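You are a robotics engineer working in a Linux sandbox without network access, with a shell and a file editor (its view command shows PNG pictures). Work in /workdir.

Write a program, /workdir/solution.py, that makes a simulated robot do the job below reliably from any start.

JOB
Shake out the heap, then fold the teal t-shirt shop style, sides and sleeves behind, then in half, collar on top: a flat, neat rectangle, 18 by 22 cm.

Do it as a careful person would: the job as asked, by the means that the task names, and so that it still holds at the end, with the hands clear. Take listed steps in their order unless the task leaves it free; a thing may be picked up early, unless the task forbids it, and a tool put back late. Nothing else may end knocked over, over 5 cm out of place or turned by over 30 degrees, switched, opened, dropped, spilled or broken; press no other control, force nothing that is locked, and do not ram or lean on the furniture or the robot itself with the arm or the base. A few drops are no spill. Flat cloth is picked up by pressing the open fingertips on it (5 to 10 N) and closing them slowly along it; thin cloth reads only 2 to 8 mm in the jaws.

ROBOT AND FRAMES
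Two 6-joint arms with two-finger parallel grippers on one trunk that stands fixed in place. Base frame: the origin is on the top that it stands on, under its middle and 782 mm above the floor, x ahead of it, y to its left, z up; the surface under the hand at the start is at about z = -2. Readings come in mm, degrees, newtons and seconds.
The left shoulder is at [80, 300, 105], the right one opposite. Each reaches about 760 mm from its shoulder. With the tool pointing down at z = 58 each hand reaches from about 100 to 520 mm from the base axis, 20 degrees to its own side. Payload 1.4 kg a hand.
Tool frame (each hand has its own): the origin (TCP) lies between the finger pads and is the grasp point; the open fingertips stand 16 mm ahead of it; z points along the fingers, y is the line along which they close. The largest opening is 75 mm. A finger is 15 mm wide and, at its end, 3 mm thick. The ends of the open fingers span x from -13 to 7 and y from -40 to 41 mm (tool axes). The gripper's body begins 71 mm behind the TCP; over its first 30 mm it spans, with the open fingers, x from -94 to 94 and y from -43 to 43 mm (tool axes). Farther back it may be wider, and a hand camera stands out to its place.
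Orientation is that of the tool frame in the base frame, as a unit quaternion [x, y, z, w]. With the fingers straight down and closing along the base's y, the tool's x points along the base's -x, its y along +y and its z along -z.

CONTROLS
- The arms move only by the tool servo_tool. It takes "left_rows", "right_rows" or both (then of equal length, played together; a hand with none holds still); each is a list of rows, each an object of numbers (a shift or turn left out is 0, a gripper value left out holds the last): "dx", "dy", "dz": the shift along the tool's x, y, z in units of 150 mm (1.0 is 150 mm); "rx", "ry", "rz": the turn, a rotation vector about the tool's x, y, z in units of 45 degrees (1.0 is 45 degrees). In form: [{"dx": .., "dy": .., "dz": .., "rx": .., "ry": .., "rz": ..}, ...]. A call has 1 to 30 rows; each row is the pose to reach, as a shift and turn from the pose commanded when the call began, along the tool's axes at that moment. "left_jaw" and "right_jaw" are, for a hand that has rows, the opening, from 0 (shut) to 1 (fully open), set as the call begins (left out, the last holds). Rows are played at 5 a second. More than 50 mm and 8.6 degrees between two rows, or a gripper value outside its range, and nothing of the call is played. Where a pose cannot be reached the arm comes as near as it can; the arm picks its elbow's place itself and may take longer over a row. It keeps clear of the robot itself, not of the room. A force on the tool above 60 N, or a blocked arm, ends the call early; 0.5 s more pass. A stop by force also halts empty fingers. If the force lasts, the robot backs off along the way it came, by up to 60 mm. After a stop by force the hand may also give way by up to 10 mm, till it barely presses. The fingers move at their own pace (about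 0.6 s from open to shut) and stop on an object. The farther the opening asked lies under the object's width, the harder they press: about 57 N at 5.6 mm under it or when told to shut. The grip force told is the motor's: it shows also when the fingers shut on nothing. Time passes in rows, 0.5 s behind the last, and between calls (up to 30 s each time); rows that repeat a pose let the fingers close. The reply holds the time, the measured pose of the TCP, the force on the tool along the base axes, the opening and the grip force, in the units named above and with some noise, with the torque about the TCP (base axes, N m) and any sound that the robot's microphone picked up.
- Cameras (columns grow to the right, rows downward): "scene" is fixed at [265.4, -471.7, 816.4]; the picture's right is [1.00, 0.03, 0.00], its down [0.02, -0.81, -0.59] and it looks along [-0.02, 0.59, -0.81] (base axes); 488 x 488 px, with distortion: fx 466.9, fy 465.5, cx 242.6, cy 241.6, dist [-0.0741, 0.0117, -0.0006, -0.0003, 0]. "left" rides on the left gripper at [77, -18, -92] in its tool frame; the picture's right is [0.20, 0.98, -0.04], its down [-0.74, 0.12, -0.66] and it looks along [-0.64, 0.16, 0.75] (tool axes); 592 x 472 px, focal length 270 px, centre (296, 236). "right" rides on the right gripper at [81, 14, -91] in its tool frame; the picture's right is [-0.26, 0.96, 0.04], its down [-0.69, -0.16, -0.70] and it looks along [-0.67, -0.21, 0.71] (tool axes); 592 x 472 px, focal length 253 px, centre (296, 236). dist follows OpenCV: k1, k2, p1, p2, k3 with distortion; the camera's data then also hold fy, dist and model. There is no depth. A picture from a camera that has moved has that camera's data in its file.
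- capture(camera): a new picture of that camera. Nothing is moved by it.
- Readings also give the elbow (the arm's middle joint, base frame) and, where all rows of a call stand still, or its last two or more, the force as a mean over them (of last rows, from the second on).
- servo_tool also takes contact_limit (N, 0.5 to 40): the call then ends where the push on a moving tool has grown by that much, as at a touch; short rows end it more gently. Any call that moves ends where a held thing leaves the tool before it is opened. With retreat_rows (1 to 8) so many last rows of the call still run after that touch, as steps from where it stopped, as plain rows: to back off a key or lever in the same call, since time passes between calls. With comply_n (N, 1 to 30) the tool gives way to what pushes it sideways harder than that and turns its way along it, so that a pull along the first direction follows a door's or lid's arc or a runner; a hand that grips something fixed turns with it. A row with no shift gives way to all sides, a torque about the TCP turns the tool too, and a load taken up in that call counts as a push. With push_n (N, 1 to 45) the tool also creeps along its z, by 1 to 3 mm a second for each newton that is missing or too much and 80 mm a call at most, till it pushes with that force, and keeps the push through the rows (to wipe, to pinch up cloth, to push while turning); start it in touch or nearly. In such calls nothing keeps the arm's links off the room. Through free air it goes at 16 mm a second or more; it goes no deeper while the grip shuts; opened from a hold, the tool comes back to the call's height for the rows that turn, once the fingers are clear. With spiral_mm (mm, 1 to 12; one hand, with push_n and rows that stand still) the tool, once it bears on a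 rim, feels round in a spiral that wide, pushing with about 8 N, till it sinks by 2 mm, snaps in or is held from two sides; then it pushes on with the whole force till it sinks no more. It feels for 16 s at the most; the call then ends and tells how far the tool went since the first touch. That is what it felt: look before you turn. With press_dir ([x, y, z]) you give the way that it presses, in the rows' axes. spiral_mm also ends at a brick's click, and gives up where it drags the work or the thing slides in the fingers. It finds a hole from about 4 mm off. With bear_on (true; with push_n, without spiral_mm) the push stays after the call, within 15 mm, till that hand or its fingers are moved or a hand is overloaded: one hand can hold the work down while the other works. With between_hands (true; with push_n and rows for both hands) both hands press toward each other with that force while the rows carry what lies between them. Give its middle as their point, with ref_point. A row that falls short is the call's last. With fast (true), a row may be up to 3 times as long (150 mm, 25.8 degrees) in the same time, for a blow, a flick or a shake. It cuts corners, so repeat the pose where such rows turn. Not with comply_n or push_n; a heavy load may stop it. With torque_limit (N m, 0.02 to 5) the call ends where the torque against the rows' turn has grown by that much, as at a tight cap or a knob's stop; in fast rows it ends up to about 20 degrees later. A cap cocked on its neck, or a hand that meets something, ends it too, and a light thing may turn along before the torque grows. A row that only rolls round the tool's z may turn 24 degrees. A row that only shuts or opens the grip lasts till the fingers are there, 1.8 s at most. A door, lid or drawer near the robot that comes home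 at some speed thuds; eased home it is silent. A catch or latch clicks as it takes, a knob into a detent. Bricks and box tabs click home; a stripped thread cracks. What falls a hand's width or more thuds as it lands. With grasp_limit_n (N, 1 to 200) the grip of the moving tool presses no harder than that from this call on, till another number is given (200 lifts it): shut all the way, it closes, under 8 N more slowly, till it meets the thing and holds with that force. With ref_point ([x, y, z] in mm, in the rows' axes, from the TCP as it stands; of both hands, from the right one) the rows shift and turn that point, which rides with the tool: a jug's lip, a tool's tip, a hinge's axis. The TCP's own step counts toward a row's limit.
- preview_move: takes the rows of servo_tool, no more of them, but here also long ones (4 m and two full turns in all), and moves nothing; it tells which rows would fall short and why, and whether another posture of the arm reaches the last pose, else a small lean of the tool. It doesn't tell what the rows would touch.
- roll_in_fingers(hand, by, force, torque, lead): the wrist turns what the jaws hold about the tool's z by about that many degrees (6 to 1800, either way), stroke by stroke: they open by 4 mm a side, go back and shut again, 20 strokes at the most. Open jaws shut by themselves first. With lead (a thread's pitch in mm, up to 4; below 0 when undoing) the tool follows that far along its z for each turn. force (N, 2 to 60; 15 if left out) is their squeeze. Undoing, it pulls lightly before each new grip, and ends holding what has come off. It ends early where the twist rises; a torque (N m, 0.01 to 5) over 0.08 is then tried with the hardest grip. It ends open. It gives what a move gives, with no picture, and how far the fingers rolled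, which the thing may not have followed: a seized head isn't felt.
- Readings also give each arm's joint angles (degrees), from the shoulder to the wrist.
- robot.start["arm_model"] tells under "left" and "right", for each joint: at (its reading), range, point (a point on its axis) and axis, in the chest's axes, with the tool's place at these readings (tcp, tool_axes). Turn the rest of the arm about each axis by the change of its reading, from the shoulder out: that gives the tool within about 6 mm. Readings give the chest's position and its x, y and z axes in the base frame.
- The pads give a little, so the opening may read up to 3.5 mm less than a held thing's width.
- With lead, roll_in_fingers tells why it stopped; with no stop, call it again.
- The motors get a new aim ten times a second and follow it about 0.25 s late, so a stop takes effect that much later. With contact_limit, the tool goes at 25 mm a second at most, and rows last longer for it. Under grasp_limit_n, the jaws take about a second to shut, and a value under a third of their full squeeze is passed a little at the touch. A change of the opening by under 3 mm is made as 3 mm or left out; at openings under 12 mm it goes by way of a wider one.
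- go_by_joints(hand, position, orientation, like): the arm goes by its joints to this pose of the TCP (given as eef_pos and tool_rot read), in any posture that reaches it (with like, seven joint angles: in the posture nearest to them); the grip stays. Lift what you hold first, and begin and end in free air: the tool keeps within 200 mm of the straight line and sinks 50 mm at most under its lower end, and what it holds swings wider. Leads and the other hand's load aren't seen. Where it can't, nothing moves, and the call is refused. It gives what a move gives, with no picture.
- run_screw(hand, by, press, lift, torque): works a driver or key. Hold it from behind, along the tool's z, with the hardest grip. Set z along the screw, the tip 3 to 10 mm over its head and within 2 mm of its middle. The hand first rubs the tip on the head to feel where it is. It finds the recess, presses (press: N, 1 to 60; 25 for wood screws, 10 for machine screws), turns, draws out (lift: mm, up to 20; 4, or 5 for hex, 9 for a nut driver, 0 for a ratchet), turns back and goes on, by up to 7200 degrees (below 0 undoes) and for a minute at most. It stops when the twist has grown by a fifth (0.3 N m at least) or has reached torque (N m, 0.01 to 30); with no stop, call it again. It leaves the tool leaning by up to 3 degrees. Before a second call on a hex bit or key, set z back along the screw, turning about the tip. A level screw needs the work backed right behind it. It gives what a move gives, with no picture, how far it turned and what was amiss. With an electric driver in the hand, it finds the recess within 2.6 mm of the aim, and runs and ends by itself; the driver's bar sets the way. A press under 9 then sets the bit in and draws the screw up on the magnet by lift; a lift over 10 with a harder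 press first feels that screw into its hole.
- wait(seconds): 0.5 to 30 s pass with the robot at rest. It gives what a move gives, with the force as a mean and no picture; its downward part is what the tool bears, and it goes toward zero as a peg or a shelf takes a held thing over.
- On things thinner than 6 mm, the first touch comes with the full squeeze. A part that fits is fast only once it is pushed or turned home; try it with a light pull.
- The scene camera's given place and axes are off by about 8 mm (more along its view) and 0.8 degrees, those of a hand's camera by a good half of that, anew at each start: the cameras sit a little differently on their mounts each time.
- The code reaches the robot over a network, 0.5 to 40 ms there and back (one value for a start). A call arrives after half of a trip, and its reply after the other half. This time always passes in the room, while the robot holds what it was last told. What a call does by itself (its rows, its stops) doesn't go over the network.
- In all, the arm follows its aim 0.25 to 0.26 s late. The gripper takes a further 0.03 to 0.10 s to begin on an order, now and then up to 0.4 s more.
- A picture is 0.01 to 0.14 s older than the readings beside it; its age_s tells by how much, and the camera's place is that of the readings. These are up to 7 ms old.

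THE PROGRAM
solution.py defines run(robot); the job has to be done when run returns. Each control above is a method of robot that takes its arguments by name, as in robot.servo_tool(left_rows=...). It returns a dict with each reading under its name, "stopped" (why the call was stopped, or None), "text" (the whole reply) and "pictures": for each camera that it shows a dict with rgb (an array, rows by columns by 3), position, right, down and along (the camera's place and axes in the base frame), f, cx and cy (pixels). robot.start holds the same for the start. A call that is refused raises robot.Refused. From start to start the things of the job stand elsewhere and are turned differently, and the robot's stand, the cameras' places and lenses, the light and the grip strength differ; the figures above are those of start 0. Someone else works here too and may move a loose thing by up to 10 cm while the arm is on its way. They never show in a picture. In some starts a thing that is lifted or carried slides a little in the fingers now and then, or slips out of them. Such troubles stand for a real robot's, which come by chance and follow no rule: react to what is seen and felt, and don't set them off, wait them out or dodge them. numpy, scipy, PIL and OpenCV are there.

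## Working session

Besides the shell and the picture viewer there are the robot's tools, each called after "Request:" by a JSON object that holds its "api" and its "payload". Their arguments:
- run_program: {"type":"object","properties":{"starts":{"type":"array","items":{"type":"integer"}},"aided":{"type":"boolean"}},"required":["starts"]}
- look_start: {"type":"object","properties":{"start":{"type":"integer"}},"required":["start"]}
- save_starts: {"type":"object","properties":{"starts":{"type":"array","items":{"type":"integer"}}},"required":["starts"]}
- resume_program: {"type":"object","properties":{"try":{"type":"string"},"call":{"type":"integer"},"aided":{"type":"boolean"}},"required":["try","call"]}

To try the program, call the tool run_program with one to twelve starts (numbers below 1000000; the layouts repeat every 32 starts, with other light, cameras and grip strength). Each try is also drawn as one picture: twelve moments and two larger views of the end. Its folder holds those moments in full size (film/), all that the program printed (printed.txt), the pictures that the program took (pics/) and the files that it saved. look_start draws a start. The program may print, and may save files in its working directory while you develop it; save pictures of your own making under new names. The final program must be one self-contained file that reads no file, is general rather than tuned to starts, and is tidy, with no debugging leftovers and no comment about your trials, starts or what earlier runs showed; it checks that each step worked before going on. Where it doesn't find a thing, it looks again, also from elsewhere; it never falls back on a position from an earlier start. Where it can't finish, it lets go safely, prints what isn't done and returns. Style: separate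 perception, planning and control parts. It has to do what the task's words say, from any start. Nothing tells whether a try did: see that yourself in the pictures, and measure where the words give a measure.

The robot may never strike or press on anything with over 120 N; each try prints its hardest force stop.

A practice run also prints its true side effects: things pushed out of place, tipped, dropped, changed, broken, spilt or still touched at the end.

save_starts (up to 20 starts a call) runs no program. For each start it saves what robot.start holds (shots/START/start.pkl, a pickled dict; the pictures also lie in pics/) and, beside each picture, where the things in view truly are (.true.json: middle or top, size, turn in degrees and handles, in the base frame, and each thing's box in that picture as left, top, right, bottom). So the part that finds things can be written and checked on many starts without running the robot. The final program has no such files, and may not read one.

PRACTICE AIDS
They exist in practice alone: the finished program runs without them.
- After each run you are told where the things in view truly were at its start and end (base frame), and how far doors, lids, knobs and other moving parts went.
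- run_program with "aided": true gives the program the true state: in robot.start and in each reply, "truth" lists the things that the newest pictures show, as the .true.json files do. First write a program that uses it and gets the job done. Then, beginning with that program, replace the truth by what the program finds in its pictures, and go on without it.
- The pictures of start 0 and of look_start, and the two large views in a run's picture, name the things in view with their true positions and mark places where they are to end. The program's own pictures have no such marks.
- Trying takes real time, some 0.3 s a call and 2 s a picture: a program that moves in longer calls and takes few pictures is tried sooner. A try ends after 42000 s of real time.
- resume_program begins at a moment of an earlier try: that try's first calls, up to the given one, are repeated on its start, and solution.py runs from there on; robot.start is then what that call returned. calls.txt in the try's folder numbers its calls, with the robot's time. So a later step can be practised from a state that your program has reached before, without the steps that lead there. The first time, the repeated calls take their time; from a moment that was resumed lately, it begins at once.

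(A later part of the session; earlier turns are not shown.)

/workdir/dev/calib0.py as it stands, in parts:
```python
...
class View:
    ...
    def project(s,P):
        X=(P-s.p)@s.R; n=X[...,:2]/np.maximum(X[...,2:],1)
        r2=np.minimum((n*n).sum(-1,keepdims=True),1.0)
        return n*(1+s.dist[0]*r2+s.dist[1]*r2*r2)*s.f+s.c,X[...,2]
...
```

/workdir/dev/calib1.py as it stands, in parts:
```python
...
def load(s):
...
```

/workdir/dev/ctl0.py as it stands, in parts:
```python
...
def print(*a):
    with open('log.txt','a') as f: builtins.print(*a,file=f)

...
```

```bash
cd /workdir && cat > dev/t6.py <<'E'
from calib0 import *
np.set_printoptions(precision=2)
for i in range(32):
    s=pickle.load(open(f'shots/{i}/start.pkl','rb')); out=[]
    T=json.load(open(f'shots/{i}/pics/000_scene.true.json'))['things']
    for cam,which in (('scene',(0,1,2)),('left',(0,2)),('right',(1,2))):
        v=View(cam,s['pictures'][cam],s); L=np.log(cv2.GaussianBlur(v.rgb,(3,3),0).astype('f')+8); a=L[...,1]-L[...,0]; b=L[...,2]-L[...,1]
        for k in which:
            if k==2:
                if cam=='scene': continue
                m=(cv2.erode(1-v.free,np.ones((31,31)))>0)
                out.append('g(%.2f %.2f)'%(np.median(a[m]),np.median(b[m]))); continue
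            m=np.zeros(a.shape,np.uint8); uv,d=v.project(np.array(T[k]['corners']))
            if d.min()>5: cv2.fillConvexPoly(m,cv2.convexHull(uv.astype(np.int32)),1)
            m=(m>0)&(v.free>0)&(a>0.12)
            out.append('SN'[k]+('(%.2f|%5.2f %5.2f)'%(np.percentile(a[m],10),*np.percentile(b[m],[5,95])) if m.sum()>300 else ' '*18))
    print('%2d'%i,*out)
E
python3 dev/t6.py
```

```text
 0 S(0.53|-0.14 -0.03) N(0.37|-1.01 -0.68) S(0.32| 0.00  0.07) g(-0.21 -0.29) N(0.32|-0.76 -0.45) g(-0.14 -0.35)
 1 S(0.49|-0.10  0.01) N(0.54|-1.05 -0.75) S(0.47|-0.15 -0.02) g(-0.22 -0.36) N(0.23|-0.75 -0.37) g(-0.28 -0.37)
 2 S(0.40|-0.01  0.09) N(0.29|-0.46 -0.28) S(0.44|-0.06  0.00) g(-0.10 -0.07) N(0.30|-0.52 -0.31) g(-0.08 -0.16)
 3 S(0.49|-0.15 -0.01) N(0.30|-0.72 -0.42) S(0.42|-0.08  0.07) g(-0.10 0.02) N(0.20|-0.62 -0.37) g(-0.09 -0.10)
 4 S(0.40|-0.32 -0.08) N(0.25|-0.68 -0.36) S(0.39|-0.27 -0.01) g(-0.34 -0.69) N(0.19|-0.67 -0.38) g(-0.24 -0.40)
 5 S(0.66| 0.09  0.19) N(0.47|-0.64 -0.44) S(0.43| 0.03  0.19) g(-0.17 -0.04) N(0.22|-0.48 -0.21) g(-0.21 -0.07)
 6 S(0.57|-0.18 -0.01) N(0.42|-0.81 -0.50) S(0.48|-0.02  0.07) g(-0.17 -0.32) N(0.28|-0.76 -0.36) g(-0.28 -0.28)
 7 S(0.45|-0.12  0.06) N(0.17|-0.51 -0.25) S(0.47|-0.13  0.12) g(-0.20 -0.24) N(0.24|-0.66 -0.29) g(-0.27 -0.33)
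 8 S(0.57|-0.20 -0.08) N(0.49|-0.92 -0.48) S(0.50|-0.08  0.05) g(-0.13 -0.18) N(0.38|-0.75 -0.43) g(-0.09 -0.17)
 9 S(0.59| 0.04  0.18) N(0.28|-0.53 -0.28) S(0.41|-0.08  0.06) g(-0.05 -0.02) N(0.34|-0.63 -0.42) g(-0.16 -0.05)
10 S(0.53|-0.21  0.02) N(0.32|-0.76 -0.41) S(0.52|-0.02  0.10) g(-0.11 -0.02) N(0.40|-0.79 -0.41) g(-0.14 -0.32)
11 S(0.40|-0.18  0.05) N(0.29|-0.49 -0.25) S(0.64| 0.07  0.19) g(-0.10 -0.43) N(0.33|-0.50 -0.21) g(-0.10 -0.40)
12 S(0.47|-0.22  0.05) N(0.22|-0.58 -0.28) S(0.36|-0.16 -0.01) g(-0.26 -0.32) N(0.28|-0.69 -0.39) g(-0.23 -0.37)
13 S(0.47|-0.21  0.03) N(0.44|-0.85 -0.64) S(0.50|-0.36 -0.05) g(-0.24 -0.39) N(0.19|-0.62 -0.34) g(-0.28 -0.36)
14 S(0.37|-0.06  0.11) N(0.23|-0.66 -0.38) S(0.36|-0.08  0.04) g(-0.25 -0.18) N(0.17|-0.73 -0.36) g(-0.27 -0.22)
15 S(0.44| 0.03  0.11) N(0.47|-0.87 -0.59) S(0.49|-0.05  0.12) g(-0.20 -0.33) N(0.29|-0.79 -0.44) g(-0.21 -0.34)
16 S(0.65|-0.20 -0.04) N(0.41|-0.95 -0.57) S(0.40|-0.10  0.08) g(-0.26 -0.49) N(0.22|-0.74 -0.36) g(-0.22 -0.37)
17 S(0.44|-0.04  0.18) N(0.27|-0.72 -0.36) S(0.36| 0.01  0.17) g(-0.16 -0.20) N(0.41|-0.71 -0.40) g(-0.18 -0.19)
18 S(0.53|-0.16  0.08) N(0.21|-0.57 -0.32) S(0.54|-0.13  0.04) g(-0.22 -0.30) N(0.28|-0.67 -0.38) g(-0.19 -0.16)
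19 S(0.58| 0.03  0.12) N(0.50|-0.97 -0.74) S(0.55|-0.15  0.10) g(-0.30 -0.34) N(0.28|-0.61 -0.31) g(-0.20 -0.18)
20 S(0.78|-0.15  0.00) N                   S(0.58|-0.15  0.06) g(-0.21 -0.26) N(0.35|-0.62 -0.32) g(-0.25 -0.35)
21 S(0.42|-0.20 -0.04) N(0.30|-0.80 -0.53) S(0.44|-0.13 -0.04) g(-0.24 -0.26) N(0.18|-0.80 -0.51) g(-0.32 -0.22)
22 S(0.65|-0.15 -0.08) N                   S(0.53|-0.09  0.08) g(-0.25 -0.42) N(0.40|-0.74 -0.40) g(-0.14 -0.50)
23 S(0.50|-0.18  0.03) N(0.33|-0.52 -0.29) S(0.49|-0.09  0.13) g(-0.20 -0.16) N(0.26|-0.44 -0.17) g(-0.14 -0.11)
24 S(0.41|-0.11  0.04) N                   S(0.34| 0.03  0.19) g(-0.13 -0.03) N(0.32|-0.84 -0.43) g(-0.19 -0.29)
25 S(0.44|-0.22  0.06) N(0.22|-0.56 -0.28) S(0.61|-0.16 -0.02) g(-0.23 -0.52) N(0.15|-0.69 -0.39) g(-0.31 -0.38)
26 S(0.63| 0.02  0.11) N(0.54|-1.19 -0.68) S(0.54|-0.03  0.09) g(-0.05 -0.05) N(0.30|-0.82 -0.43) g(-0.13 -0.06)
27 S(0.65|-0.16 -0.03) N                   S(0.48|-0.22  0.01) g(-0.11 -0.23) N(0.35|-0.75 -0.43) g(-0.24 -0.40)
28 S(0.51| 0.02  0.13) N(0.27|-0.47 -0.09) S(0.48|-0.01  0.11) g(-0.11 -0.12) N(0.28|-0.65 -0.34) g(-0.14 -0.11)
29 S(0.57| 0.13  0.30) N(0.23|-0.45 -0.21) S(0.50|-0.04  0.25) g(-0.23 -0.18) N(0.34|-0.71 -0.34) g(-0.26 -0.38)
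30 S(0.51| 0.03  0.11) N(0.52|-0.93 -0.61) S(0.45|-0.12  0.08) g(-0.26 -0.44) N(0.41|-0.77 -0.45) g(-0.24 -0.65)
31 S(0.46|-0.02  0.12) N(0.38|-0.91 -0.48) S(0.29|-0.02  0.01) g(-0.18 -0.19) N(0.29|-0.57 -0.27) g(-0.16 -0.20)
```

```bash
mkdir -p /workdir/src && cd /workdir && cat > src/00_head.py <<'E'
"""Shakes out a heaped t-shirt and folds it shop style with two arms.

Parts: geometry and arm model, perception, planning, control, and the job's steps.
Lengths are mm in the base frame and angles radians, unless a name says otherwise.
"""
import itertools

import cv2
import numpy as np
from scipy import ndimage
from scipy.optimize import least_squares
from scipy.spatial.transform import Rotation

HANDS = ("left", "right")
SIDE = {"left": 1.0, "right": -1.0}
OTHER = {"left": "right", "right": "left"}
UP = np.array([0.0, 0.0, 1.0])


class Setback(Exception):
    """A step did not work; the shirt has to be looked at anew."""


E
cat > src/10_arm.py <<'E'
# ======================================================================================================
# Geometry and arm model
# ======================================================================================================

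def rx(a):
    c, s = np.cos(a), np.sin(a)
    return np.array([[1, 0, 0], [0, c, -s], [0, s, c]])


def ry(a):
    c, s = np.cos(a), np.sin(a)
    return np.array([[c, 0, s], [0, 1, 0], [-s, 0, c]])


def rz(a):
    c, s = np.cos(a), np.sin(a)
    return np.array([[c, -s, 0], [s, c, 0], [0, 0, 1]])


def norm(v):
    return np.linalg.norm(v, axis=-1)


def unit(v):
    v = np.asarray(v, float)
    return v / max(norm(v), 1e-9)


def across(v):
    """The plane vector a quarter turn to the left of v."""
    return np.array([-v[1], v[0]])


def heading(v):
    return np.arctan2(v[1], v[0])


def bearing(a):
    return np.array([np.cos(a), np.sin(a)])


def turn_between(a, b):
    return np.arccos(np.clip((np.sum(a * b) - 1) / 2, -1, 1))


SHOULDER = np.array([20.0, 0.0, 105.0])
UPPER_ARM, FOREARM, FOREARM_BEND, WRIST_LINK = 264.0, 252.2, np.radians(13.76), 74.1
WRIST_TO_TCP = np.array([44.0, 0.0, 166.1])
JOINT_LOW = np.radians([-140.0, -80.0, 6.0, -86.0, -86.0, -115.0])
JOINT_HIGH = np.radians([140.0, 115.0, 170.0, 86.0, 86.0, 115.0])
JOINT_HOME = np.radians([0.0, 25.0, 72.0, 83.0, 0.0, 0.0])
MIRROR = {"left": np.ones(6), "right": np.array([-1.0, 1, 1, 1, -1, -1])}
FINGER_TIP = np.array([[-13.0, 0.0, 16.0], [7.0, 0.0, 16.0]])
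JAW_SPAN = 75.0
# Spheres (x, y, z, radius) round the hand, in the tool frame, and round the wrist motor, in its link's frame.
HAND_BALLS = np.array([[-3, 0, 2, 16], [-15, 0, -28, 30], [-40, 0, -62, 48], [-44, 0, -88, 62],
                       [-44, 0, -130, 40], [-44, 0, -166, 45], [12, 0, -122, 22], [48, 0, -112, 24],
                       [86, 0, -102, 38]], float)
WRIST_BALLS = np.array([[-62, 0, 0, 52], [-45, 0, -45, 42]], float)
BALL_RADII = np.r_[HAND_BALLS[:, 3], WRIST_BALLS[:, 3], 60, 70, 62, 55, 50, 45, np.full(6, 40.0)]
CAMERA_BALL, FIRST_ARM_BALL = len(HAND_BALLS) - 1, len(HAND_BALLS) + len(WRIST_BALLS)


class Arm:
    """Kinematics of one arm. Joint vectors are motor angles; `offset` is what the links truly differ by."""

    def __init__(self, hand, offset=np.zeros(6)):
        self.hand = hand
        self.base = np.array([60.0, 300.0 * SIDE[hand], 0.0])
        self.origin, self.offset = self.base, np.zeros(6)
        if offset.any():
            self.origin = self.base + self.pose(JOINT_HOME)[0] - self.pose(JOINT_HOME + offset)[0]
            self.offset = offset

    def read(self, reading):
        j, s = reading[self.hand + "_joint angles"], SIDE[self.hand]
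        return np.radians([-s * j[0], j[1], j[3], j[4], -s * (j[5] - 90), -s * j[6]])

    def _chain(self, q):
        q = q + self.offset
        yaw = rz(q[0])
        shoulder = self.origin + yaw @ SHOULDER
        elbow = shoulder + yaw @ ry(q[1])[:, 2] * UPPER_ARM
        knuckle = elbow + yaw @ ry(q[1] + q[2] - FOREARM_BEND)[:, 2] * FOREARM
        link = yaw @ ry(q[1] + q[2] + q[3])
        return shoulder, elbow, knuckle, knuckle + link[:, 2] * WRIST_LINK, link, link @ rx(q[4]) @ rz(q[5])

    def pose(self, q):
        """Place and axes of the tool."""
        *_, wrist, _, axes = self._chain(q)
        return wrist + axes @ WRIST_TO_TCP, axes

    def balls(self, q):
        """Centres of the spheres that cover the arm, in the order of BALL_RADII."""
        shoulder, elbow, knuckle, wrist, link, axes = self._chain(q)
        s = np.arange(6)[:, None] / 5
        return np.vstack([wrist + (WRIST_TO_TCP + HAND_BALLS[:, :3]) @ axes.T, wrist + WRIST_BALLS[:, :3] @ link.T,
                          elbow + s * (knuckle - elbow), shoulder + s * (elbow - shoulder)])

    def solve(self, place, axes):
        """Joints for a pose of the tool, or None."""
        wrist = place - axes @ WRIST_TO_TCP - self.origin
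        yaw = heading(wrist)
        local = rz(-yaw) @ axes
        swing = -np.arcsin(np.clip(local[1, 2], -1, 1))
        pitch = (np.arctan2(local[0, 2], local[2, 2]) + 1.2) % (2 * np.pi) - 1.2
        roll = heading((ry(pitch) @ rx(swing)).T @ local[:, 0])
        out = np.hypot(wrist[0], wrist[1]) - SHOULDER[0] - WRIST_LINK * np.sin(pitch)
        rise = wrist[2] - SHOULDER[2] - WRIST_LINK * np.cos(pitch)
        pair = self._two_links(out, rise, FOREARM)
        if pair is None:
            return None
        lift, bend = pair[0], pair[1] + FOREARM_BEND
        return self._allowed(np.array([yaw, lift, bend, pitch - lift - bend, swing, roll]) - self.offset)

    def solve_place(self, place, wrist_joints):
        """Joints that put the TCP at a place with the three wrist joints as given, or None."""
        flex, swing, roll = wrist_joints + self.offset[3:]
        beyond = ry(-FOREARM_BEND)[:, 2] * FOREARM + ry(flex) @ (UP * WRIST_LINK + rx(swing) @ rz(roll) @ WRIST_TO_TCP)
        aim = place - self.origin
        out = np.sqrt(max(aim[0] ** 2 + aim[1] ** 2 - beyond[1] ** 2, 1.0))
        pair = self._two_links(out - SHOULDER[0], aim[2] - SHOULDER[2], np.hypot(beyond[0], beyond[2]))
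        if pair is None:
            return None
        yaw, bend = heading(aim) - np.arctan2(beyond[1], out), pair[1] - np.arctan2(beyond[0], beyond[2])
        return self._allowed(np.array([yaw, pair[0], bend, flex, swing, roll]) - self.offset)

    @staticmethod
    def _two_links(out, rise, second):
        c = (out ** 2 + rise ** 2 - UPPER_ARM ** 2 - second ** 2) / (2 * UPPER_ARM * second)
        if abs(c) > 0.985:
            return None
        bend = np.arccos(c)
        return np.arctan2(out, rise) - np.arctan2(second * np.sin(bend), UPPER_ARM + second * c), bend

    @staticmethod
    def _allowed(q):
        return q if np.all(q >= JOINT_LOW - 1e-6) and np.all(q <= JOINT_HIGH + 1e-6) else None


NOMINAL = {hand: Arm(hand) for hand in HANDS}


def gap_between(balls_a, balls_b):
    return (norm(balls_a[:, None] - balls_b) - BALL_RADII[:, None] - BALL_RADII).min()


E
cat > src/20_camera.py <<'E'
# ======================================================================================================
# Perception: cameras and their calibration on the table's grain
# ======================================================================================================

CELL, MAP_CORNER, MAP_SHAPE = 2.0, np.array([780.0, 560.0]), (410, 530)
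MAP_X, MAP_Y = np.meshgrid(*(np.float32(c - CELL * np.arange(n)) for c, n in zip(MAP_CORNER, MAP_SHAPE)),
                           indexing="ij")
SPHERE = np.array([unit(np.array(c) - 1) for c in np.ndindex(3, 3, 3)])


def cell_to_xy(cells):
    return MAP_CORNER - CELL * np.asarray(cells, float)[..., ::-1]


def xy_to_cell(xy):
    return ((MAP_CORNER - np.asarray(xy, float)[..., :2]) / CELL)[..., ::-1]


def disc(radius):
    size = 2 * int(round(radius / CELL)) + 1
    return cv2.getStructuringElement(cv2.MORPH_ELLIPSE, (size, size))


def grow(mask, radius):
    """Dilates a map mask by so many mm; erodes it where the radius is below 0."""
    return (cv2.dilate if radius > 0 else cv2.erode)(mask.astype(np.uint8), disc(abs(radius))) > 0


class View:
    """One picture with its camera's model and the pixels that the robot does not hide."""

    def __init__(self, camera, picture, reading):
        self.camera = camera
        self.rgb = np.ascontiguousarray(picture["rgb"])
        self.focal = np.array([picture["f"], picture.get("fy", picture["f"])])
        self.centre = np.array([picture["cx"], picture["cy"]])
        self.k1, self.k2 = picture.get("dist", (0.0, 0.0))[:2]
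        axes = np.array([picture["right"], picture["down"], picture["along"]]).T
        self.given = np.array(picture["position"], float), Rotation.from_matrix(axes).as_matrix()
        self.place, self.axes = self.given
        self.joints = {hand: NOMINAL[hand].read(reading) for hand in HANDS}
        self.free = np.full(self.rgb.shape[:2], 255, np.uint8)
        for solid in self._robot_solids(reading):
            pixels, depth = self.project(solid)
            if np.sum(depth > 5) > 2:
                outline = cv2.convexHull(np.clip(pixels[depth > 5], -9000, 9000).astype(np.int32))
                cv2.fillConvexPoly(self.free, outline, 0)

    def _robot_solids(self, reading):
        yield UP * 30 + 62 * SPHERE
        yield np.vstack([UP * z + 30 * SPHERE for z in (60, 300)])
        for hand, arm in NOMINAL.items():
            first = FIRST_ARM_BALL if hand == self.camera else 0
            for centre, radius in zip(arm.balls(self.joints[hand])[first:], BALL_RADII[first:]):
                yield centre + radius * SPHERE
            yield np.vstack([arm.base + UP * z + 45 * SPHERE for z in (30, 70)])
        if self.camera in HANDS:
            tcp, axes = NOMINAL[self.camera].pose(self.joints[self.camera])
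            finger = np.array([(x, y, z) for xs, ys, z in (((-14, 11), (-5, 8), 20), ((-70, -10), (-5, 30), -46),
                                                           ((-70, -10), (-5, 30), -70)) for x in xs for y in ys], float)
            finger[:, 1] += reading[self.camera + "_width"] / 2
            body = np.array(list(itertools.product((-85, -8), (-55, 55), (-60, -125))))
            for solid in (finger, finger * [1, -1, 1], body):
                yield tcp + solid @ axes.T

    def project(self, points):
        local = (points - self.place) @ self.axes
        plain = local[..., :2] / np.maximum(local[..., 2:], 1)
        if self.k1:
            r2 = np.minimum(np.sum(plain ** 2, -1, keepdims=True), 1.0)
            plain = plain * (1 + self.k1 * r2 + self.k2 * r2 ** 2)
        return plain * self.focal + self.centre, local[..., 2]

    def rays_to(self, xy, z):
        """Directions, in the camera's frame, toward points of a level plane."""
        return (np.c_[xy, np.full(len(xy), z)] - self.place) @ self.axes

    def on_plane(self, z):
        """The picture laid on the map at height z, and where it is seen."""
        pixels, depth = self.project(np.dstack([MAP_X, MAP_Y, np.full(MAP_SHAPE, z, np.float32)]))
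        pixels[depth < 1] = -9
        flat = cv2.remap(np.dstack([self.rgb, self.free]), pixels.astype(np.float32), None, cv2.INTER_LINEAR)
        return flat[..., :3].astype(np.float32), flat[..., 3] > 250


def grain(view, z):
    """Contrast-normalised texture of the bare table in a view, and where it is valid."""
    rgb, seen = view.on_plane(z)
    bare = rgb[..., 2] < 0.95 * np.maximum(rgb[..., 0], 0.8 * rgb[..., 1])
    valid = grow(seen & bare & (np.abs(MAP_Y) < 440) & (MAP_X < 680), -4).astype(np.float32)

    def blur(image, sigma):
        return cv2.GaussianBlur(image * valid, (0, 0), sigma) / (cv2.GaussianBlur(valid, (0, 0), sigma) + 1e-4)

    grey = np.log(rgb.mean(-1) + 10)
    detail = blur(grey, 0.7) - blur(grey, 3)
    return detail / np.sqrt(blur(detail ** 2, 3) + 1e-4) * valid, valid


def match_grain(first, second, reach, half=18):
    """Pairs of map places that show the same patch of table in two textures, or None."""
    (a, a_valid), (b, b_valid) = first, second
    b = np.pad(b, reach)
    pairs = []
    for i, j in itertools.product(*(range(half, n - half, 24) for n in MAP_SHAPE)):
        patch = np.s_[i - half:i + half + 1, j - half:j + half + 1]
        if a_valid[patch].mean() < 0.8 or b_valid[patch].mean() < 0.6:
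            continue
        around = b[i - half:i + half + 1 + 2 * reach, j - half:j + half + 1 + 2 * reach]
        score = cv2.matchTemplate(around, a[patch], cv2.TM_CCORR) / (np.sum(a[patch] ** 2) + 1e-6)
        _, top, _, (u, v) = cv2.minMaxLoc(score)
        if top > 0.35 and 0 < u < 2 * reach and 0 < v < 2 * reach:
            du, dv = (0.5 * (lo - hi) / (lo - 2 * top + hi - 1e-9)
                      for lo, hi in ((score[v, u - 1], score[v, u + 1]), (score[v - 1, u], score[v + 1, u])))
            pairs.append(((j, i), (j + u + du - reach, i + v + dv - reach)))
    if len(pairs) < 10:
        return None
    pairs = np.array(pairs, np.float32)
    fit, agree = cv2.findHomography(pairs[:, 0], pairs[:, 1], cv2.RANSAC, 1.2)
    if fit is None or agree.sum() < max(10, 0.3 * len(pairs)):
        return None
    return cell_to_xy(pairs[agree.ravel() > 0])


class Calibration:
    """Table height, joint offsets and camera mounts, adjusted till all views agree on the table's grain."""

    HAND_SPREAD = np.r_[np.radians([0.2, 0.2, 0.2, 2.5, 2, 2]), np.radians([0.3] * 3), [4.0] * 3]
    SCENE_SPREAD = np.r_[np.radians([0.5] * 3), 6, 6, 8]
    PLAY_SPREAD = np.radians([0.1, 0.1, 0.1, 0.3, 0.3, 0.3])
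    SPREAD = np.r_[4.0, HAND_SPREAD, HAND_SPREAD, SCENE_SPREAD]
    SLOTS = {"left": np.arange(1, 13), "right": np.arange(13, 25), "scene": np.arange(25, 31)}
    TABLE_GUESS = -4.0

    def __init__(self):
        self.values = np.zeros(len(self.SPREAD))

    @property
    def table(self):
        return self.TABLE_GUESS + self.values[0]

    def arm(self, hand):
        return Arm(hand, self.values[self.SLOTS[hand]][:6])

    def correct(self, view):
        view.place, view.axes = self._camera(view, np.r_[self.values[self.SLOTS[view.camera]], np.zeros(6)])
        return view

    def fit(self, views):
        """Adjusts the values; tells whether both hands' pictures could be tied together."""
        for reach in (36, 6):
            textures = [grain(self.correct(view), self.table) for view in views]
            links = []
            for i, j in itertools.combinations(range(len(views)), 2):
                pairs = match_grain(textures[i], textures[j], reach)
                if pairs is not None:
                    links.append([(k, views[k].rays_to(pairs[:, n], self.table)) for n, k in enumerate((i, j))])
            tied = [views[k].camera for link in links for k, _ in link]
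            if min(tied.count(hand) for hand in HANDS) < 6:
                return False
            self._adjust(views, links)
        return True

    @staticmethod
    def _camera(view, x):
        place, axes = view.given
        if view.camera == "scene":
            return place + x[3:6], Rotation.from_rotvec(x[:3]).as_matrix() @ axes
        q = view.joints[view.camera]
        read_tcp, read_axes = NOMINAL[view.camera].pose(q)
        tcp, tool = Arm(view.camera, x[:6]).pose(q + x[12:])
        turn = tool @ read_axes.T
        return tcp + turn @ (place - read_tcp) + tool @ x[9:12], turn @ axes @ Rotation.from_rotvec(x[6:9]).as_matrix()

    def _adjust(self, views, links, step=1e-3):
        def hit(camera, rays, z):
            way = rays @ camera[1].T
            return camera[0][:2] + way[:, :2] * (z - camera[0][2]) / way[:, 2:]

        shared = len(self.SPREAD)
        spread = np.r_[self.SPREAD, np.tile(self.PLAY_SPREAD, len(views))]
        slots = [np.r_[self.SLOTS[view.camera], shared + 6 * i + np.arange(6)] for i, view in enumerate(views)]
        x = np.zeros(len(spread))
        for tolerance in (30, 15, 6, 2, 2):
            z = self.TABLE_GUESS + x[0] * spread[0]
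            cameras = [[self._camera(view, (x[k] + nudge) * spread[k]) for nudge in step * np.eye(len(k) + 1)[:, 1:]]
                       for view, k in zip(views, slots)]
            normal, slope = np.eye(len(x)), -x
            for link in links:
                jacobian, miss = np.zeros((len(link[0][1]), 2, len(x))), 0
                for sign, (i, rays) in zip((1, -1), link):
                    hits = np.array([hit(camera, rays, z) for camera in cameras[i]])
                    miss = miss + sign * hits[0]
                    jacobian[:, :, slots[i]] += sign * (hits[1:] - hits[0]).transpose(1, 2, 0) / step
                    jacobian[:, :, 0] += sign * (hit(cameras[i][0], rays, z + spread[0]) - hits[0])
                weight = 0.25 / (1 + (norm(miss) / tolerance) ** 2)
                weighted = (jacobian * weight[:, None, None]).reshape(-1, len(x))
                normal += weighted.T @ jacobian.reshape(-1, len(x))
                slope = slope - weighted.T @ miss.ravel()
            x = x + np.linalg.solve(normal, slope)
        self.values = (x * spread)[:shared]


E
cat > src/25_cloth.py <<'E'
# ======================================================================================================
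# Perception: the shirt on the table
# ======================================================================================================

def tints(rgb):
    """Logarithmic green-over-red and blue-over-green of a picture."""
    level = np.log(np.asarray(rgb, np.float32) + 8)
    return level[..., 1] - level[..., 0], level[..., 2] - level[..., 1]


def is_teal(rgb):
    green, blue = tints(rgb)
    return (green > 0.14) & (blue > -0.55 * green - 0.02) & (blue < 0.7 * green)


def largest_part(mask):
    count, labels, stats, _ = cv2.connectedComponentsWithStats(mask.astype(np.uint8))
    return labels == 1 + np.argmax(stats[1:, cv2.CC_STAT_AREA]) if count > 1 else np.zeros_like(mask, bool)


def outline_of(mask, spacing=4.0):
    """The outer edge of a map mask as evenly spaced places, anticlockwise seen from above."""
    contours, _ = cv2.findContours(mask.astype(np.uint8), cv2.RETR_EXTERNAL, cv2.CHAIN_APPROX_NONE)
    edge = ndimage.gaussian_filter1d(cell_to_xy(max(contours, key=len)[:, 0]), 1.5, axis=0, mode="wrap")
    edge = np.vstack([edge, edge[:1]])
    way = np.r_[0, np.cumsum(norm(np.diff(edge, axis=0)))]
    at = np.linspace(0, way[-1], max(int(way[-1] / spacing), 8), endpoint=False)
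    return np.c_[np.interp(at, way, edge[:, 0]), np.interp(at, way, edge[:, 1])]


def sample(image, xy):
    cells = np.round(xy_to_cell(xy)).astype(int)
    return image[np.clip(cells[..., 1], 0, MAP_SHAPE[0] - 1), np.clip(cells[..., 0], 0, MAP_SHAPE[1] - 1)]


class Cloth:
    """The shirt's footprint on the table, merged from several views."""

    def __init__(self, views, table):
        self.views = views
        self.layers = [view.on_plane(table + 4) for view in views]
        looks = sum(seen.astype(int) for _, seen in self.layers)
        votes = sum((is_teal(rgb) & seen).astype(int) for rgb, seen in self.layers)
        self.seen = looks > 0
        teal = grow(grow(votes > 0.6 * looks, -2), 2)
        self.mask = ndimage.binary_fill_holes(largest_part(grow(grow(teal, 4), -4)))
        self.area = self.mask.sum() * CELL ** 2
        if self.area > 0:
            self.middle = np.array([MAP_X[self.mask].mean(), MAP_Y[self.mask].mean()], float)
            self.outline = outline_of(self.mask)

    def inward(self, xy, radius=45.0):
        """The direction from a place on the edge into the cloth."""
        near = self.mask & (np.hypot(MAP_X - xy[0], MAP_Y - xy[1]) < radius)
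        return unit(np.array([MAP_X[near].mean(), MAP_Y[near].mean()]) - xy if near.any() else self.middle - xy)


E
cat > src/30_motion.py <<'E'
# ======================================================================================================
# Planning: postures and paths
# ======================================================================================================

ARM_GAP = 25.0
ROW_SHIFT, ROW_TURN = 48.0, np.radians(8.3)


def tool_axes(facing, lean=0.0):
    """Fingers down with the camera looking toward the heading `facing`, then swung out that way by `lean`."""
    return rz(facing) @ ry(np.pi - lean)


def posture(hand, degrees):
    return np.radians(degrees) * MIRROR[hand]


class Space:
    """Knows where the arms may be, and finds postures and paths there."""

    def __init__(self, calibration):
        self.arms = {hand: calibration.arm(hand) for hand in HANDS}
        self.table = calibration.table

    def margin(self, hand, q):
        """Least room between an arm and the table, the mast, its own foot and the room's sides."""
        arm = self.arms[hand]
        balls = arm.balls(q)
        ahead, radii = balls[:FIRST_ARM_BALL], BALL_RADII[:FIRST_ARM_BALL]
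        foot = np.vstack([balls[-6:-2], arm.base + UP * 20, arm.base + UP * 60])
        low = balls[:, 2] - BALL_RADII < 300
        return min((ahead[2:, 2] - radii[2:]).min() - self.table + 8,
                   (norm(balls[:, :2]) - BALL_RADII - np.where(balls[:, 2] - BALL_RADII < 90, 55, 30)).min(),
                   (norm(ahead[:, None] - foot) - radii[:, None]).min() - 30,
                   470 - (np.abs(balls[low, 1]) + BALL_RADII[low]).max())

    def gap(self, joints):
        return gap_between(*(self.arms[hand].balls(joints[hand]) for hand in HANDS))

    def outward(self, hand, place):
        return heading(place[:2] - self.arms[hand].base[:2])

    def solve(self, hand, place, axes):
        q = self.arms[hand].solve(np.asarray(place, float), axes)
        return q if q is not None and self.margin(hand, q) > 0 else None

    def nearest(self, hand, place, axes):
        """Joints for a place, with the tool pitched away from the wanted axes as little as the arm needs."""
        hinge = rz(self.outward(hand, place))
        for degrees in sorted(range(-60, 130, 3), key=abs):
            q = self.solve(hand, place, hinge @ ry(-np.radians(degrees)) @ hinge.T @ axes)
            if q is not None:
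                return q
        raise Setback("a place is out of reach")

    def carry(self, hand, place, lean=0.0, roll=0.0):
        place = np.asarray(place, float)
        return self.nearest(hand, place, tool_axes(self.outward(hand, place), lean) @ rz(roll))

    def touching(self, xy, axes, height=0.0):
        """The TCP's place when the fingertips stand over xy, `height` above the table."""
        tips = FINGER_TIP @ axes.T
        return np.r_[xy - tips.mean(0)[:2], self.table + height - tips[:, 2].min()]

    def pinches(self, hand, xy, closing, slack=np.radians(30), lean=np.radians(10)):
        """Tool axes, best first with their costs, that pinch at xy with the jaws about along `closing`."""
        found = []
        for flip, twist in itertools.product((-1, 1), np.arange(-slack, slack + 1e-6, np.radians(15))):
            facing = heading(closing) + flip * np.pi / 2 + twist
            for tilt in sorted(np.radians(np.arange(-30, 41, 5)), key=lambda a: abs(a - lean)):
                axes = tool_axes(facing, tilt)
                q = self.solve(hand, self.touching(xy, axes, -6), axes)
                if q is not None and self.solve(hand, self.touching(xy, axes, 25), axes) is not None:
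                    found.append((abs(twist) + abs(tilt - lean) + 0.25 * q[5] ** 2, axes))
                    break
        return sorted(found, key=lambda item: item[0])

    def path(self, start, goal, straight=True, pace=1.0):
        """Rows of joints for both arms from start to goal; with `straight` the TCPs keep to lines."""
        def between(hand, s):
            q = start[hand] + s * (goal[hand] - start[hand])
            if straight and s < 1:
                a, b = ends[hand]
                on_line = self.arms[hand].solve_place(a + s * (b - a), q[3:])
                return q if on_line is None else on_line
            return q

        def strain(hand, rows):
            poses = [NOMINAL[hand].pose(q) for q in rows]
            return max(max(norm(b[0] - a[0]) / (ROW_SHIFT * pace), turn_between(a[1], b[1]) / (ROW_TURN * max(pace, 1)))
                       for a, b in zip(poses, poses[1:]))

        ends = {hand: [self.arms[hand].pose(q[hand])[0] for q in (start, goal)] for hand in goal}
        count = 1
        while count < 200:
            rows = {hand: [between(hand, k / count) for k in range(1, count + 1)] for hand in goal}
            worst = max(strain(hand, [start[hand]] + rows[hand]) for hand in goal)
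            if worst <= 1:
                return [{**start, **{hand: rows[hand][k] for hand in goal}} for k in range(count)]
            count = max(count + 1, int(count * worst))
        if straight:
            return self.path(start, goal, False, pace)
        raise Setback("no path was found")

    def is_clear(self, start, rows):
        """Whether rows keep their distances, or at least come no nearer than the start is."""
        least_gap = min(ARM_GAP, self.gap(start) - 3)
        least = {hand: min(0.0, self.margin(hand, start[hand])) - 6 for hand in HANDS}
        return all(self.gap(row) > least_gap and all(self.margin(hand, row[hand]) > least[hand] for hand in HANDS)
                   for row in rows)

    def route(self, start, stations, straight=True, pace=1.0):
        rows = []
        for goal in stations:
            rows += self.path(rows[-1] if rows else start, goal, straight, pace)
        return rows


E
cat > src/40_control.py <<'E'
# ======================================================================================================
# Control
# ======================================================================================================

ROW_KEYS = ("dx", "dy", "dz", "rx", "ry", "rz")
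LOOKOUT = (-14, -18, 82, 85, 30, -112)
SURVEY = ((-10, 10, 58, 85, 20, -112), (5, 0, 80, 85, 30, -85), (-15, -20, 105, 85, 0, -30))
PRESS = 5.0


class Rig:
    """Moves the arms and takes pictures; keeps track of what is commanded."""

    def __init__(self, robot):
        self.robot = robot
        self.reading = robot.start
        self.calibration = Calibration()
        self.space = Space(self.calibration)
        self.joints = {hand: NOMINAL[hand].read(self.reading) for hand in HANDS}
        self.jaws = {hand: 1.0 for hand in HANDS}

    def pose(self, hand):
        return self.space.arms[hand].pose(self.joints[hand])

    def place(self, hand):
        return self.pose(hand)[0]

    def width(self, hand):
        return self.reading[hand + "_width"]

    def lag(self, hand):
        """How far the tool rests off its command."""
        return np.array(self.reading[hand + "_eef_pos"]) - NOMINAL[hand].pose(self.joints[hand])[0]

    def holds(self, hand):
        return self.jaws[hand] == 0 and self.width(hand) > 0.6

    def view(self, camera):
        picture = self.robot.capture(camera=camera)["pictures"][camera]
        return self.calibration.correct(View(camera, picture, self.reading))

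    def jump(self, hand, q):
        """Goes to an absolute posture, which also fixes what is commanded."""
        place, axes = NOMINAL[hand].pose(q)
        self.reading = self.robot.go_by_joints(hand=hand, position=place.tolist(),
                                               orientation=Rotation.from_matrix(axes).as_quat().tolist())
        self.joints = {**self.joints, hand: q}

    def play(self, rows, jaws=None, **options):
        jaws = jaws or {}
        self.jaws.update(jaws)
        for first in range(0, len(rows), 30):
            batch, call = rows[first:first + 30], dict(options)
            moving = [hand for hand in HANDS if hand in jaws or any(row[hand] is not self.joints[hand] for row in batch)]
            for hand in moving or HANDS:
                origin, frame = NOMINAL[hand].pose(self.joints[hand])
                steps = [np.r_[frame.T @ (place - origin) / 150, Rotation.from_matrix(frame.T @ axes).as_rotvec(True) / 45]
                         for place, axes in (NOMINAL[hand].pose(row[hand]) for row in batch)]
                call[hand + "_rows"] = [dict(zip(ROW_KEYS, np.round(step, 6).tolist())) for step in steps]
                if hand in jaws:
                    call[hand + "_jaw"] = jaws[hand]
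            self.reading = self.robot.servo_tool(**call)
            self.joints = dict(batch[-1])
            if self.reading["stopped"] or "out of reach" in self.reading["text"]:
                self.joints.update({hand: NOMINAL[hand].read(self.reading) for hand in moving})
                raise Setback("a move ended early")

    def move(self, *stations, jaws=None, straight=True, pace=1.0):
        rows = self.space.route(self.joints, stations, straight, pace)
        if not self.space.is_clear(self.joints, rows):
            raise Setback("the way is not clear")
        self.play(rows, jaws, **({"fast": True} if pace > 1 else {}))

    def set_jaws(self, jaws):
        self.play([self.joints], jaws)

    def calibrate(self):
        views = []
        for hand in HANDS:
            self.jump(hand, posture(hand, SURVEY[-1]))
        for degrees in SURVEY[::-1] + (LOOKOUT,):
            self.move({hand: posture(hand, degrees) for hand in HANDS}, jaws=dict.fromkeys(HANDS, 0.0), straight=False)
            views += [self.view(hand) for hand in HANDS]
        views.append(self.view("scene"))
        if not self.calibration.fit(views):
            raise Setback("the cameras could not be calibrated")
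        self.space = Space(self.calibration)
        return [self.calibration.correct(view) for view in views]


E
cat > dev/wrap.py <<'E'

# ---------------- development wrapper ----------------
import time as _time, pickle as _pickle, builtins as _b, traceback as _tb
np.set_printoptions(precision=1, suppress=True, linewidth=200)
cv2.setNumThreads(1)
_STATE = dict(n=0, truth=None, t0=_time.time())
def print(*a):
    with open('log.txt', 'a') as f: _b.print(*a, file=f)
def truth():
    return _STATE['truth']
class _Logged:
    def __init__(s, robot):
        s.robot = robot; s.start = robot.start; s.Refused = robot.Refused; s.last = robot.start
        if 'left_eef_pos' not in s.start: s.start = s.wait(seconds=0.5)
        s.note(s.start)
    def note(s, r):
        t = [t for t in (r.get('truth') or []) if 'shirt' in t['name']]
        if t: _STATE['truth'] = t[0]
        return t[0] if t else None
    def __getattr__(s, name):
        def call(**k):
            _STATE['n'] += 1; n = _STATE['n']
            r = getattr(s.robot, name)(**k); t = s.note(r)
            if name == 'capture':
                pic = dict(r['pictures'][k['camera']]); pic['rgb'] = cv2.imencode('.png', pic['rgb'])[1]
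                _pickle.dump(dict(cam=k['camera'], pic=pic, read={a: b for a, b in s.last.items() if a not in ('pictures', 'truth')}, truth=t), open('cap%03d.pkl' % n, 'wb'))
            elif 'left_eef_pos' in r:
                s.last = r
                f = lambda v: '[' + ' '.join('%.0f' % x for x in v) + ']'
                print('  #%d t%.1f w%.0f' % (n, r['t'], _time.time() - _STATE['t0']), *['%s%s F%s w%.1f' % (h[0], f(r[h + '_eef_pos']), f(r[h + '_wrist_force']), r[h + '_width']) for h in HANDS],
                      ('| ' + ''.join(map(f, t['own_corners'] + [t['neck']])) + ' %.2f %.0f' % (t['lies_open'], t['top_z'])) if t else '')
                extra = [l for l in r['text'].split('\n') if not l.startswith(('left_', 'right_', 't:', 'chest', 'stops so')) and 'joints allow' not in l]
                if extra: print('     !', *extra)
            return r
        return call
_fit = Calibration.fit
def _fit2(self, views):
    ok = _fit(self, views); np.save('cal.npy', self.values); print('calibrated', ok, 'table %.1f' % self.table, np.degrees(self.values[1:7]), np.degrees(self.values[13:19])); return ok
Calibration.fit = _fit2
_run = run
def run(robot):
    try: _run(_Logged(robot))
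    except Exception:
        print(_tb.format_exc()); _b.print(_tb.format_exc()[-300:])
E
cat > build.sh <<'E'
#!/bin/bash
# usage: build.sh [extra file]  -> development build;  build.sh final -> tidy build
cd /workdir
if [ "$1" = final ]; then cat src/*.py > solution.py; else cat src/*.py "$@" dev/wrap.py > solution.py; fi
cat src/*.py > dev/lib.py
python3 -m py_compile solution.py
E
chmod +x build.sh
cat > dev/exp1.py <<'E'
def pinch(rig, hand, xy, closing, slack=30, opening=50, high=70):
    S = rig.space
    opts = S.pinches(hand, xy, closing, np.radians(slack))
    axes = opts[0][1]
    q = lambda h: {hand: S.nearest(hand, S.touching(xy, axes, h), axes)}
    rig.move(q(high), jaws={hand: opening / 75}, straight=False, pace=2)
    rig.move(q(15), q(2), q(-PRESS))
    print('pinch', hand, xy, 'cost %.2f' % opts[0][0], 'lag', rig.lag(hand))
    rig.view(hand)
    rig.set_jaws({hand: 0.0})
    print('width', rig.width(hand))
    return q(40)
def lay(rig, hand, first, shake=False):
    S = rig.space; s = SIDE[hand]
    c = lambda x, y, z, lean=0: {hand: S.carry(hand, [x, y, z], np.radians(lean))}
    rig.move(first, c(300, 100 * s, 330), c(280, -110 * s, 520), c(280, -150 * s, 420), c(280, 20 * s, 200), c(280, 200 * s, 70, 15), c(280, 250 * s, 60, 15))
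def run(robot):
    rig = Rig(robot)
    cloth = Cloth(rig.calibrate(), rig.space.table); S = rig.space
    o = cloth.outline; ok = (o[:, 1] < 410) & (norm(o - [60, 300]) > 170)
    tip = o[np.argmax(norm(o - cloth.middle) * ok)]; inw = cloth.inward(tip)
    lay(rig, 'left', pinch(rig, 'left', tip + 12 * inw, across(inw), 90, 40, 110))
    for hand in ('right', 'left'):
        cloth = Cloth([rig.view(hand)], S.table); s = SIDE[hand]
        rig.move({hand: posture(hand, (5, -18, 85, 85, 5, -100))}, straight=False, pace=2)
        cloth = Cloth(cloth.views + [rig.view(hand)], S.table)
        o = cloth.outline; tip = o[np.argmax(norm(o - rig.place(OTHER[hand])[:2]))]; inw = cloth.inward(tip)
        up = pinch(rig, hand, tip + 14 * inw, across(inw), 60, 50)
        if hand == 'right':
            rig.set_jaws({'left': 0.7})
            rig.move({'left': S.carry('left', [280, 300, 180])}, {'left': posture('left', (25, -25, 90, 85, 30, -100))}, straight=False, pace=2)
            lay(rig, hand, up)
            rig.move({'left': posture('left', LOOKOUT)}, straight=False, pace=2, jaws={'left': 0.0})
    both = lambda x, z, w, lean=0: {h: S.nearest(h, np.array([x, 30 + SIDE[h] * w / 2, z]), tool_axes(-SIDE[h] * 1.2, np.radians(30))) for h in HANDS}
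    d = norm(rig.place('left') - rig.place('right'))
    rig.move(up, both(300, 380, d - 20))
    for w in np.arange(d, 620, 20):
        rig.move(both(300, 380, w))
        pull = rig.lag('right')[1] - rig.lag('left')[1]
        print('stretch', w, 'pull %.1f' % pull)
        if pull > 10: break
    rig.view('scene')
    w -= pull + 10
    rig.move(both(480, 300, w), both(420, 200, w), both(250, 60, w), both(220, 45, w))
    rig.set_jaws(dict.fromkeys(HANDS, 0.7))
    rig.move(both(220, 160, w + 40), {h: posture(h, LOOKOUT) for h in HANDS}, straight=False, pace=2)
    rig.set_jaws(dict.fromkeys(HANDS, 0.0))
    for c in ('left', 'right', 'scene'): rig.view(c)
E
cat > dev/fake.py <<'E'
"""Kinematic stand-in for the robot, to catch planning errors without a try."""
import sys,pickle; sys.path.insert(0,'/workdir'); import numpy as np
import solution as L
from scipy.spatial.transform import Rotation
L.print=print
class Fake:
    class Refused(Exception): pass
    def __init__(s):
        s.q={h:L.JOINT_HOME.copy() for h in L.HANDS}; s.w={h:75. for h in L.HANDS}; s.t=0; s.start=s.read()
    def read(s):
        r=dict(stopped=None,text='',t=s.t)
        for h in L.HANDS:
            d=np.degrees(s.q[h]); g=L.SIDE[h]; r[h+'_joint angles']=[-g*d[0],d[1],0,d[2],d[3],90-g*d[4],-g*d[5]]
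            r[h+'_eef_pos']=L.NOMINAL[h].pose(s.q[h])[0]; r[h+'_width']=s.w[h]; r[h+'_wrist_force']=np.zeros(3)
        return r
    def go_by_joints(s,hand,position,orientation):
        s.q[hand]=L.NOMINAL[hand].solve(np.array(position),Rotation.from_quat(orientation).as_matrix()); return s.read()
    def wait(s,seconds): s.t+=seconds; return s.read()
    def servo_tool(s,**k):
        for h in L.HANDS:
            if h+'_rows' in k:
                p,R=L.NOMINAL[h].pose(s.q[h]); v=np.array([k[h+'_rows'][-1][a] for a in L.ROW_KEYS]); n=len(k[h+'_rows'])
                lo,hi=L.JOINT_LOW,L.JOINT_HIGH; L.JOINT_LOW=lo-.01; L.JOINT_HIGH=hi+.01
                s.q[h]=L.NOMINAL[h].solve(p+R@v[:3]*150,R@Rotation.from_rotvec(v[3:]*45,degrees=True).as_matrix()); L.JOINT_LOW,L.JOINT_HIGH=lo,hi
                if h+'_jaw' in k: s.w[h]=max(3,75*k[h+'_jaw'])
        s.t+=n/5+.5; r=s.read(); print('  t%.1f'%s.t,n,*[(r[h+'_eef_pos'].round(),np.degrees(s.q[h]).round()) for h in L.HANDS if h+'_rows' in k]); return r
np.set_printoptions(override_repr=lambda a: str(a))
E
./build.sh dev/exp1.py; cat > dev/t7.py <<'E'
from fake import *
import glob
ds=[pickle.load(open(f'runs/008_start5/cap{k:03d}.pkl','rb')) for k in (14,15,10,11,6,7,1,2,3)]
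V=[L.View(d['cam'],d['pic'],d['read']) for d in ds]
L.Rig.view=lambda s,c: V.pop(0) if V else None
C=L.Cloth; n=[0]
class FC(C):
    def __init__(s,v,t):
        n[0]+=1
        if n[0]==1: return C.__init__(s,v,t)
        s.views=[]; s.mask=(abs(L.MAP_X-290)<50)&(abs(L.MAP_Y)<170); s.middle=np.array([290,0]); s.outline=L.outline_of(s.mask)
L.Cloth=FC
import time; t=time.time()
L._run(Fake()); print(time.time()-t)
E
python3 dev/t7.py; rm -f cal.npy
```

```text
  t0.7 1 ([221. 234. 191.], [-15. -20. 105.  85.  -0. -30.]) ([ 221. -234.  191.], [ 15. -20. 105.  85.   0.  30.])
  t3.2 10 ([367. 205. 280.], [  5.  -0.  80.  85.  30. -85.]) ([ 367. -205.  280.], [ -5.  -0.  80.  85. -30.  85.])
  t4.3 3 ([421. 140. 327.], [ -10.   10.   58.   85.   20. -112.]) ([ 421. -140.  327.], [ 10.  10.  58.  85. -20. 112.])
  t5.6 4 ([272. 125. 357.], [ -14.  -18.   82.   85.   30. -112.]) ([ 272. -125.  357.], [ 14. -18.  82.  85. -30. 112.])
calibrated True table -3.8 [ 0.   0.1  0.   3.3  0.2 -1.3] [-0.3 -0.1 -0.  -4.1 -3.1 -0.3]
  t8.1 10 ([359. 176. 126.], [-24.   8.  95.  66.   6.  41.])
  t9.4 4 ([359. 176.  11.], [-24.  13. 115.  40.   6.  41.])
pinch left [361.3 177.5] cost 0.13 lag [0. 0. 0.]
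  t10.1 1 ([359. 176.  11.], [-24.  13. 115.  40.   6.  41.])
width 3Traceback (most recent call last):
  File "/workdir/dev/t7.py", line 14, in <module>
    L._run(Fake()); print(time.time()-t)
    ~~~~~~^^^^^^^^
  File "/workdir/solution.py", line 660, in run
    lay(rig, 'left', pinch(rig, 'left', tip + 12 * inw, across(inw), 90, 40, 110))
    ~~~^^^^^^^^^^^^^^^^^^^^^^^^^^^^^^^^^^^^^^^^^^^^^^^^^^^^^^^^^^^^^^^^^^^^^^^^^^^
  File "/workdir/solution.py", line 654, in lay
    rig.move(first, c(300, 100 * s, 330), c(280, -110 * s, 520), c(280, -150 * s, 420), c(280, 20 * s, 200), c(280, 200 * s, 70, 15), c(280, 250 * s, 60, 15))
    ~~~~~~~~^^^^^^^^^^^^^^^^^^^^^^^^^^^^^^^^^^^^^^^^^^^^^^^^^^^^^^^^^^^^^^^^^^^^^^^^^^^^^^^^^^^^^^^^^^^^^^^^^^^^^^^^^^^^^^^^^^^^^^^^^^^^^^^^^^^^^^^^^^^^^^^^^^
  File "/workdir/solution.py", line 619, in move
    raise Setback("the way is not clear")
solution.Setback: the way is not clear
```

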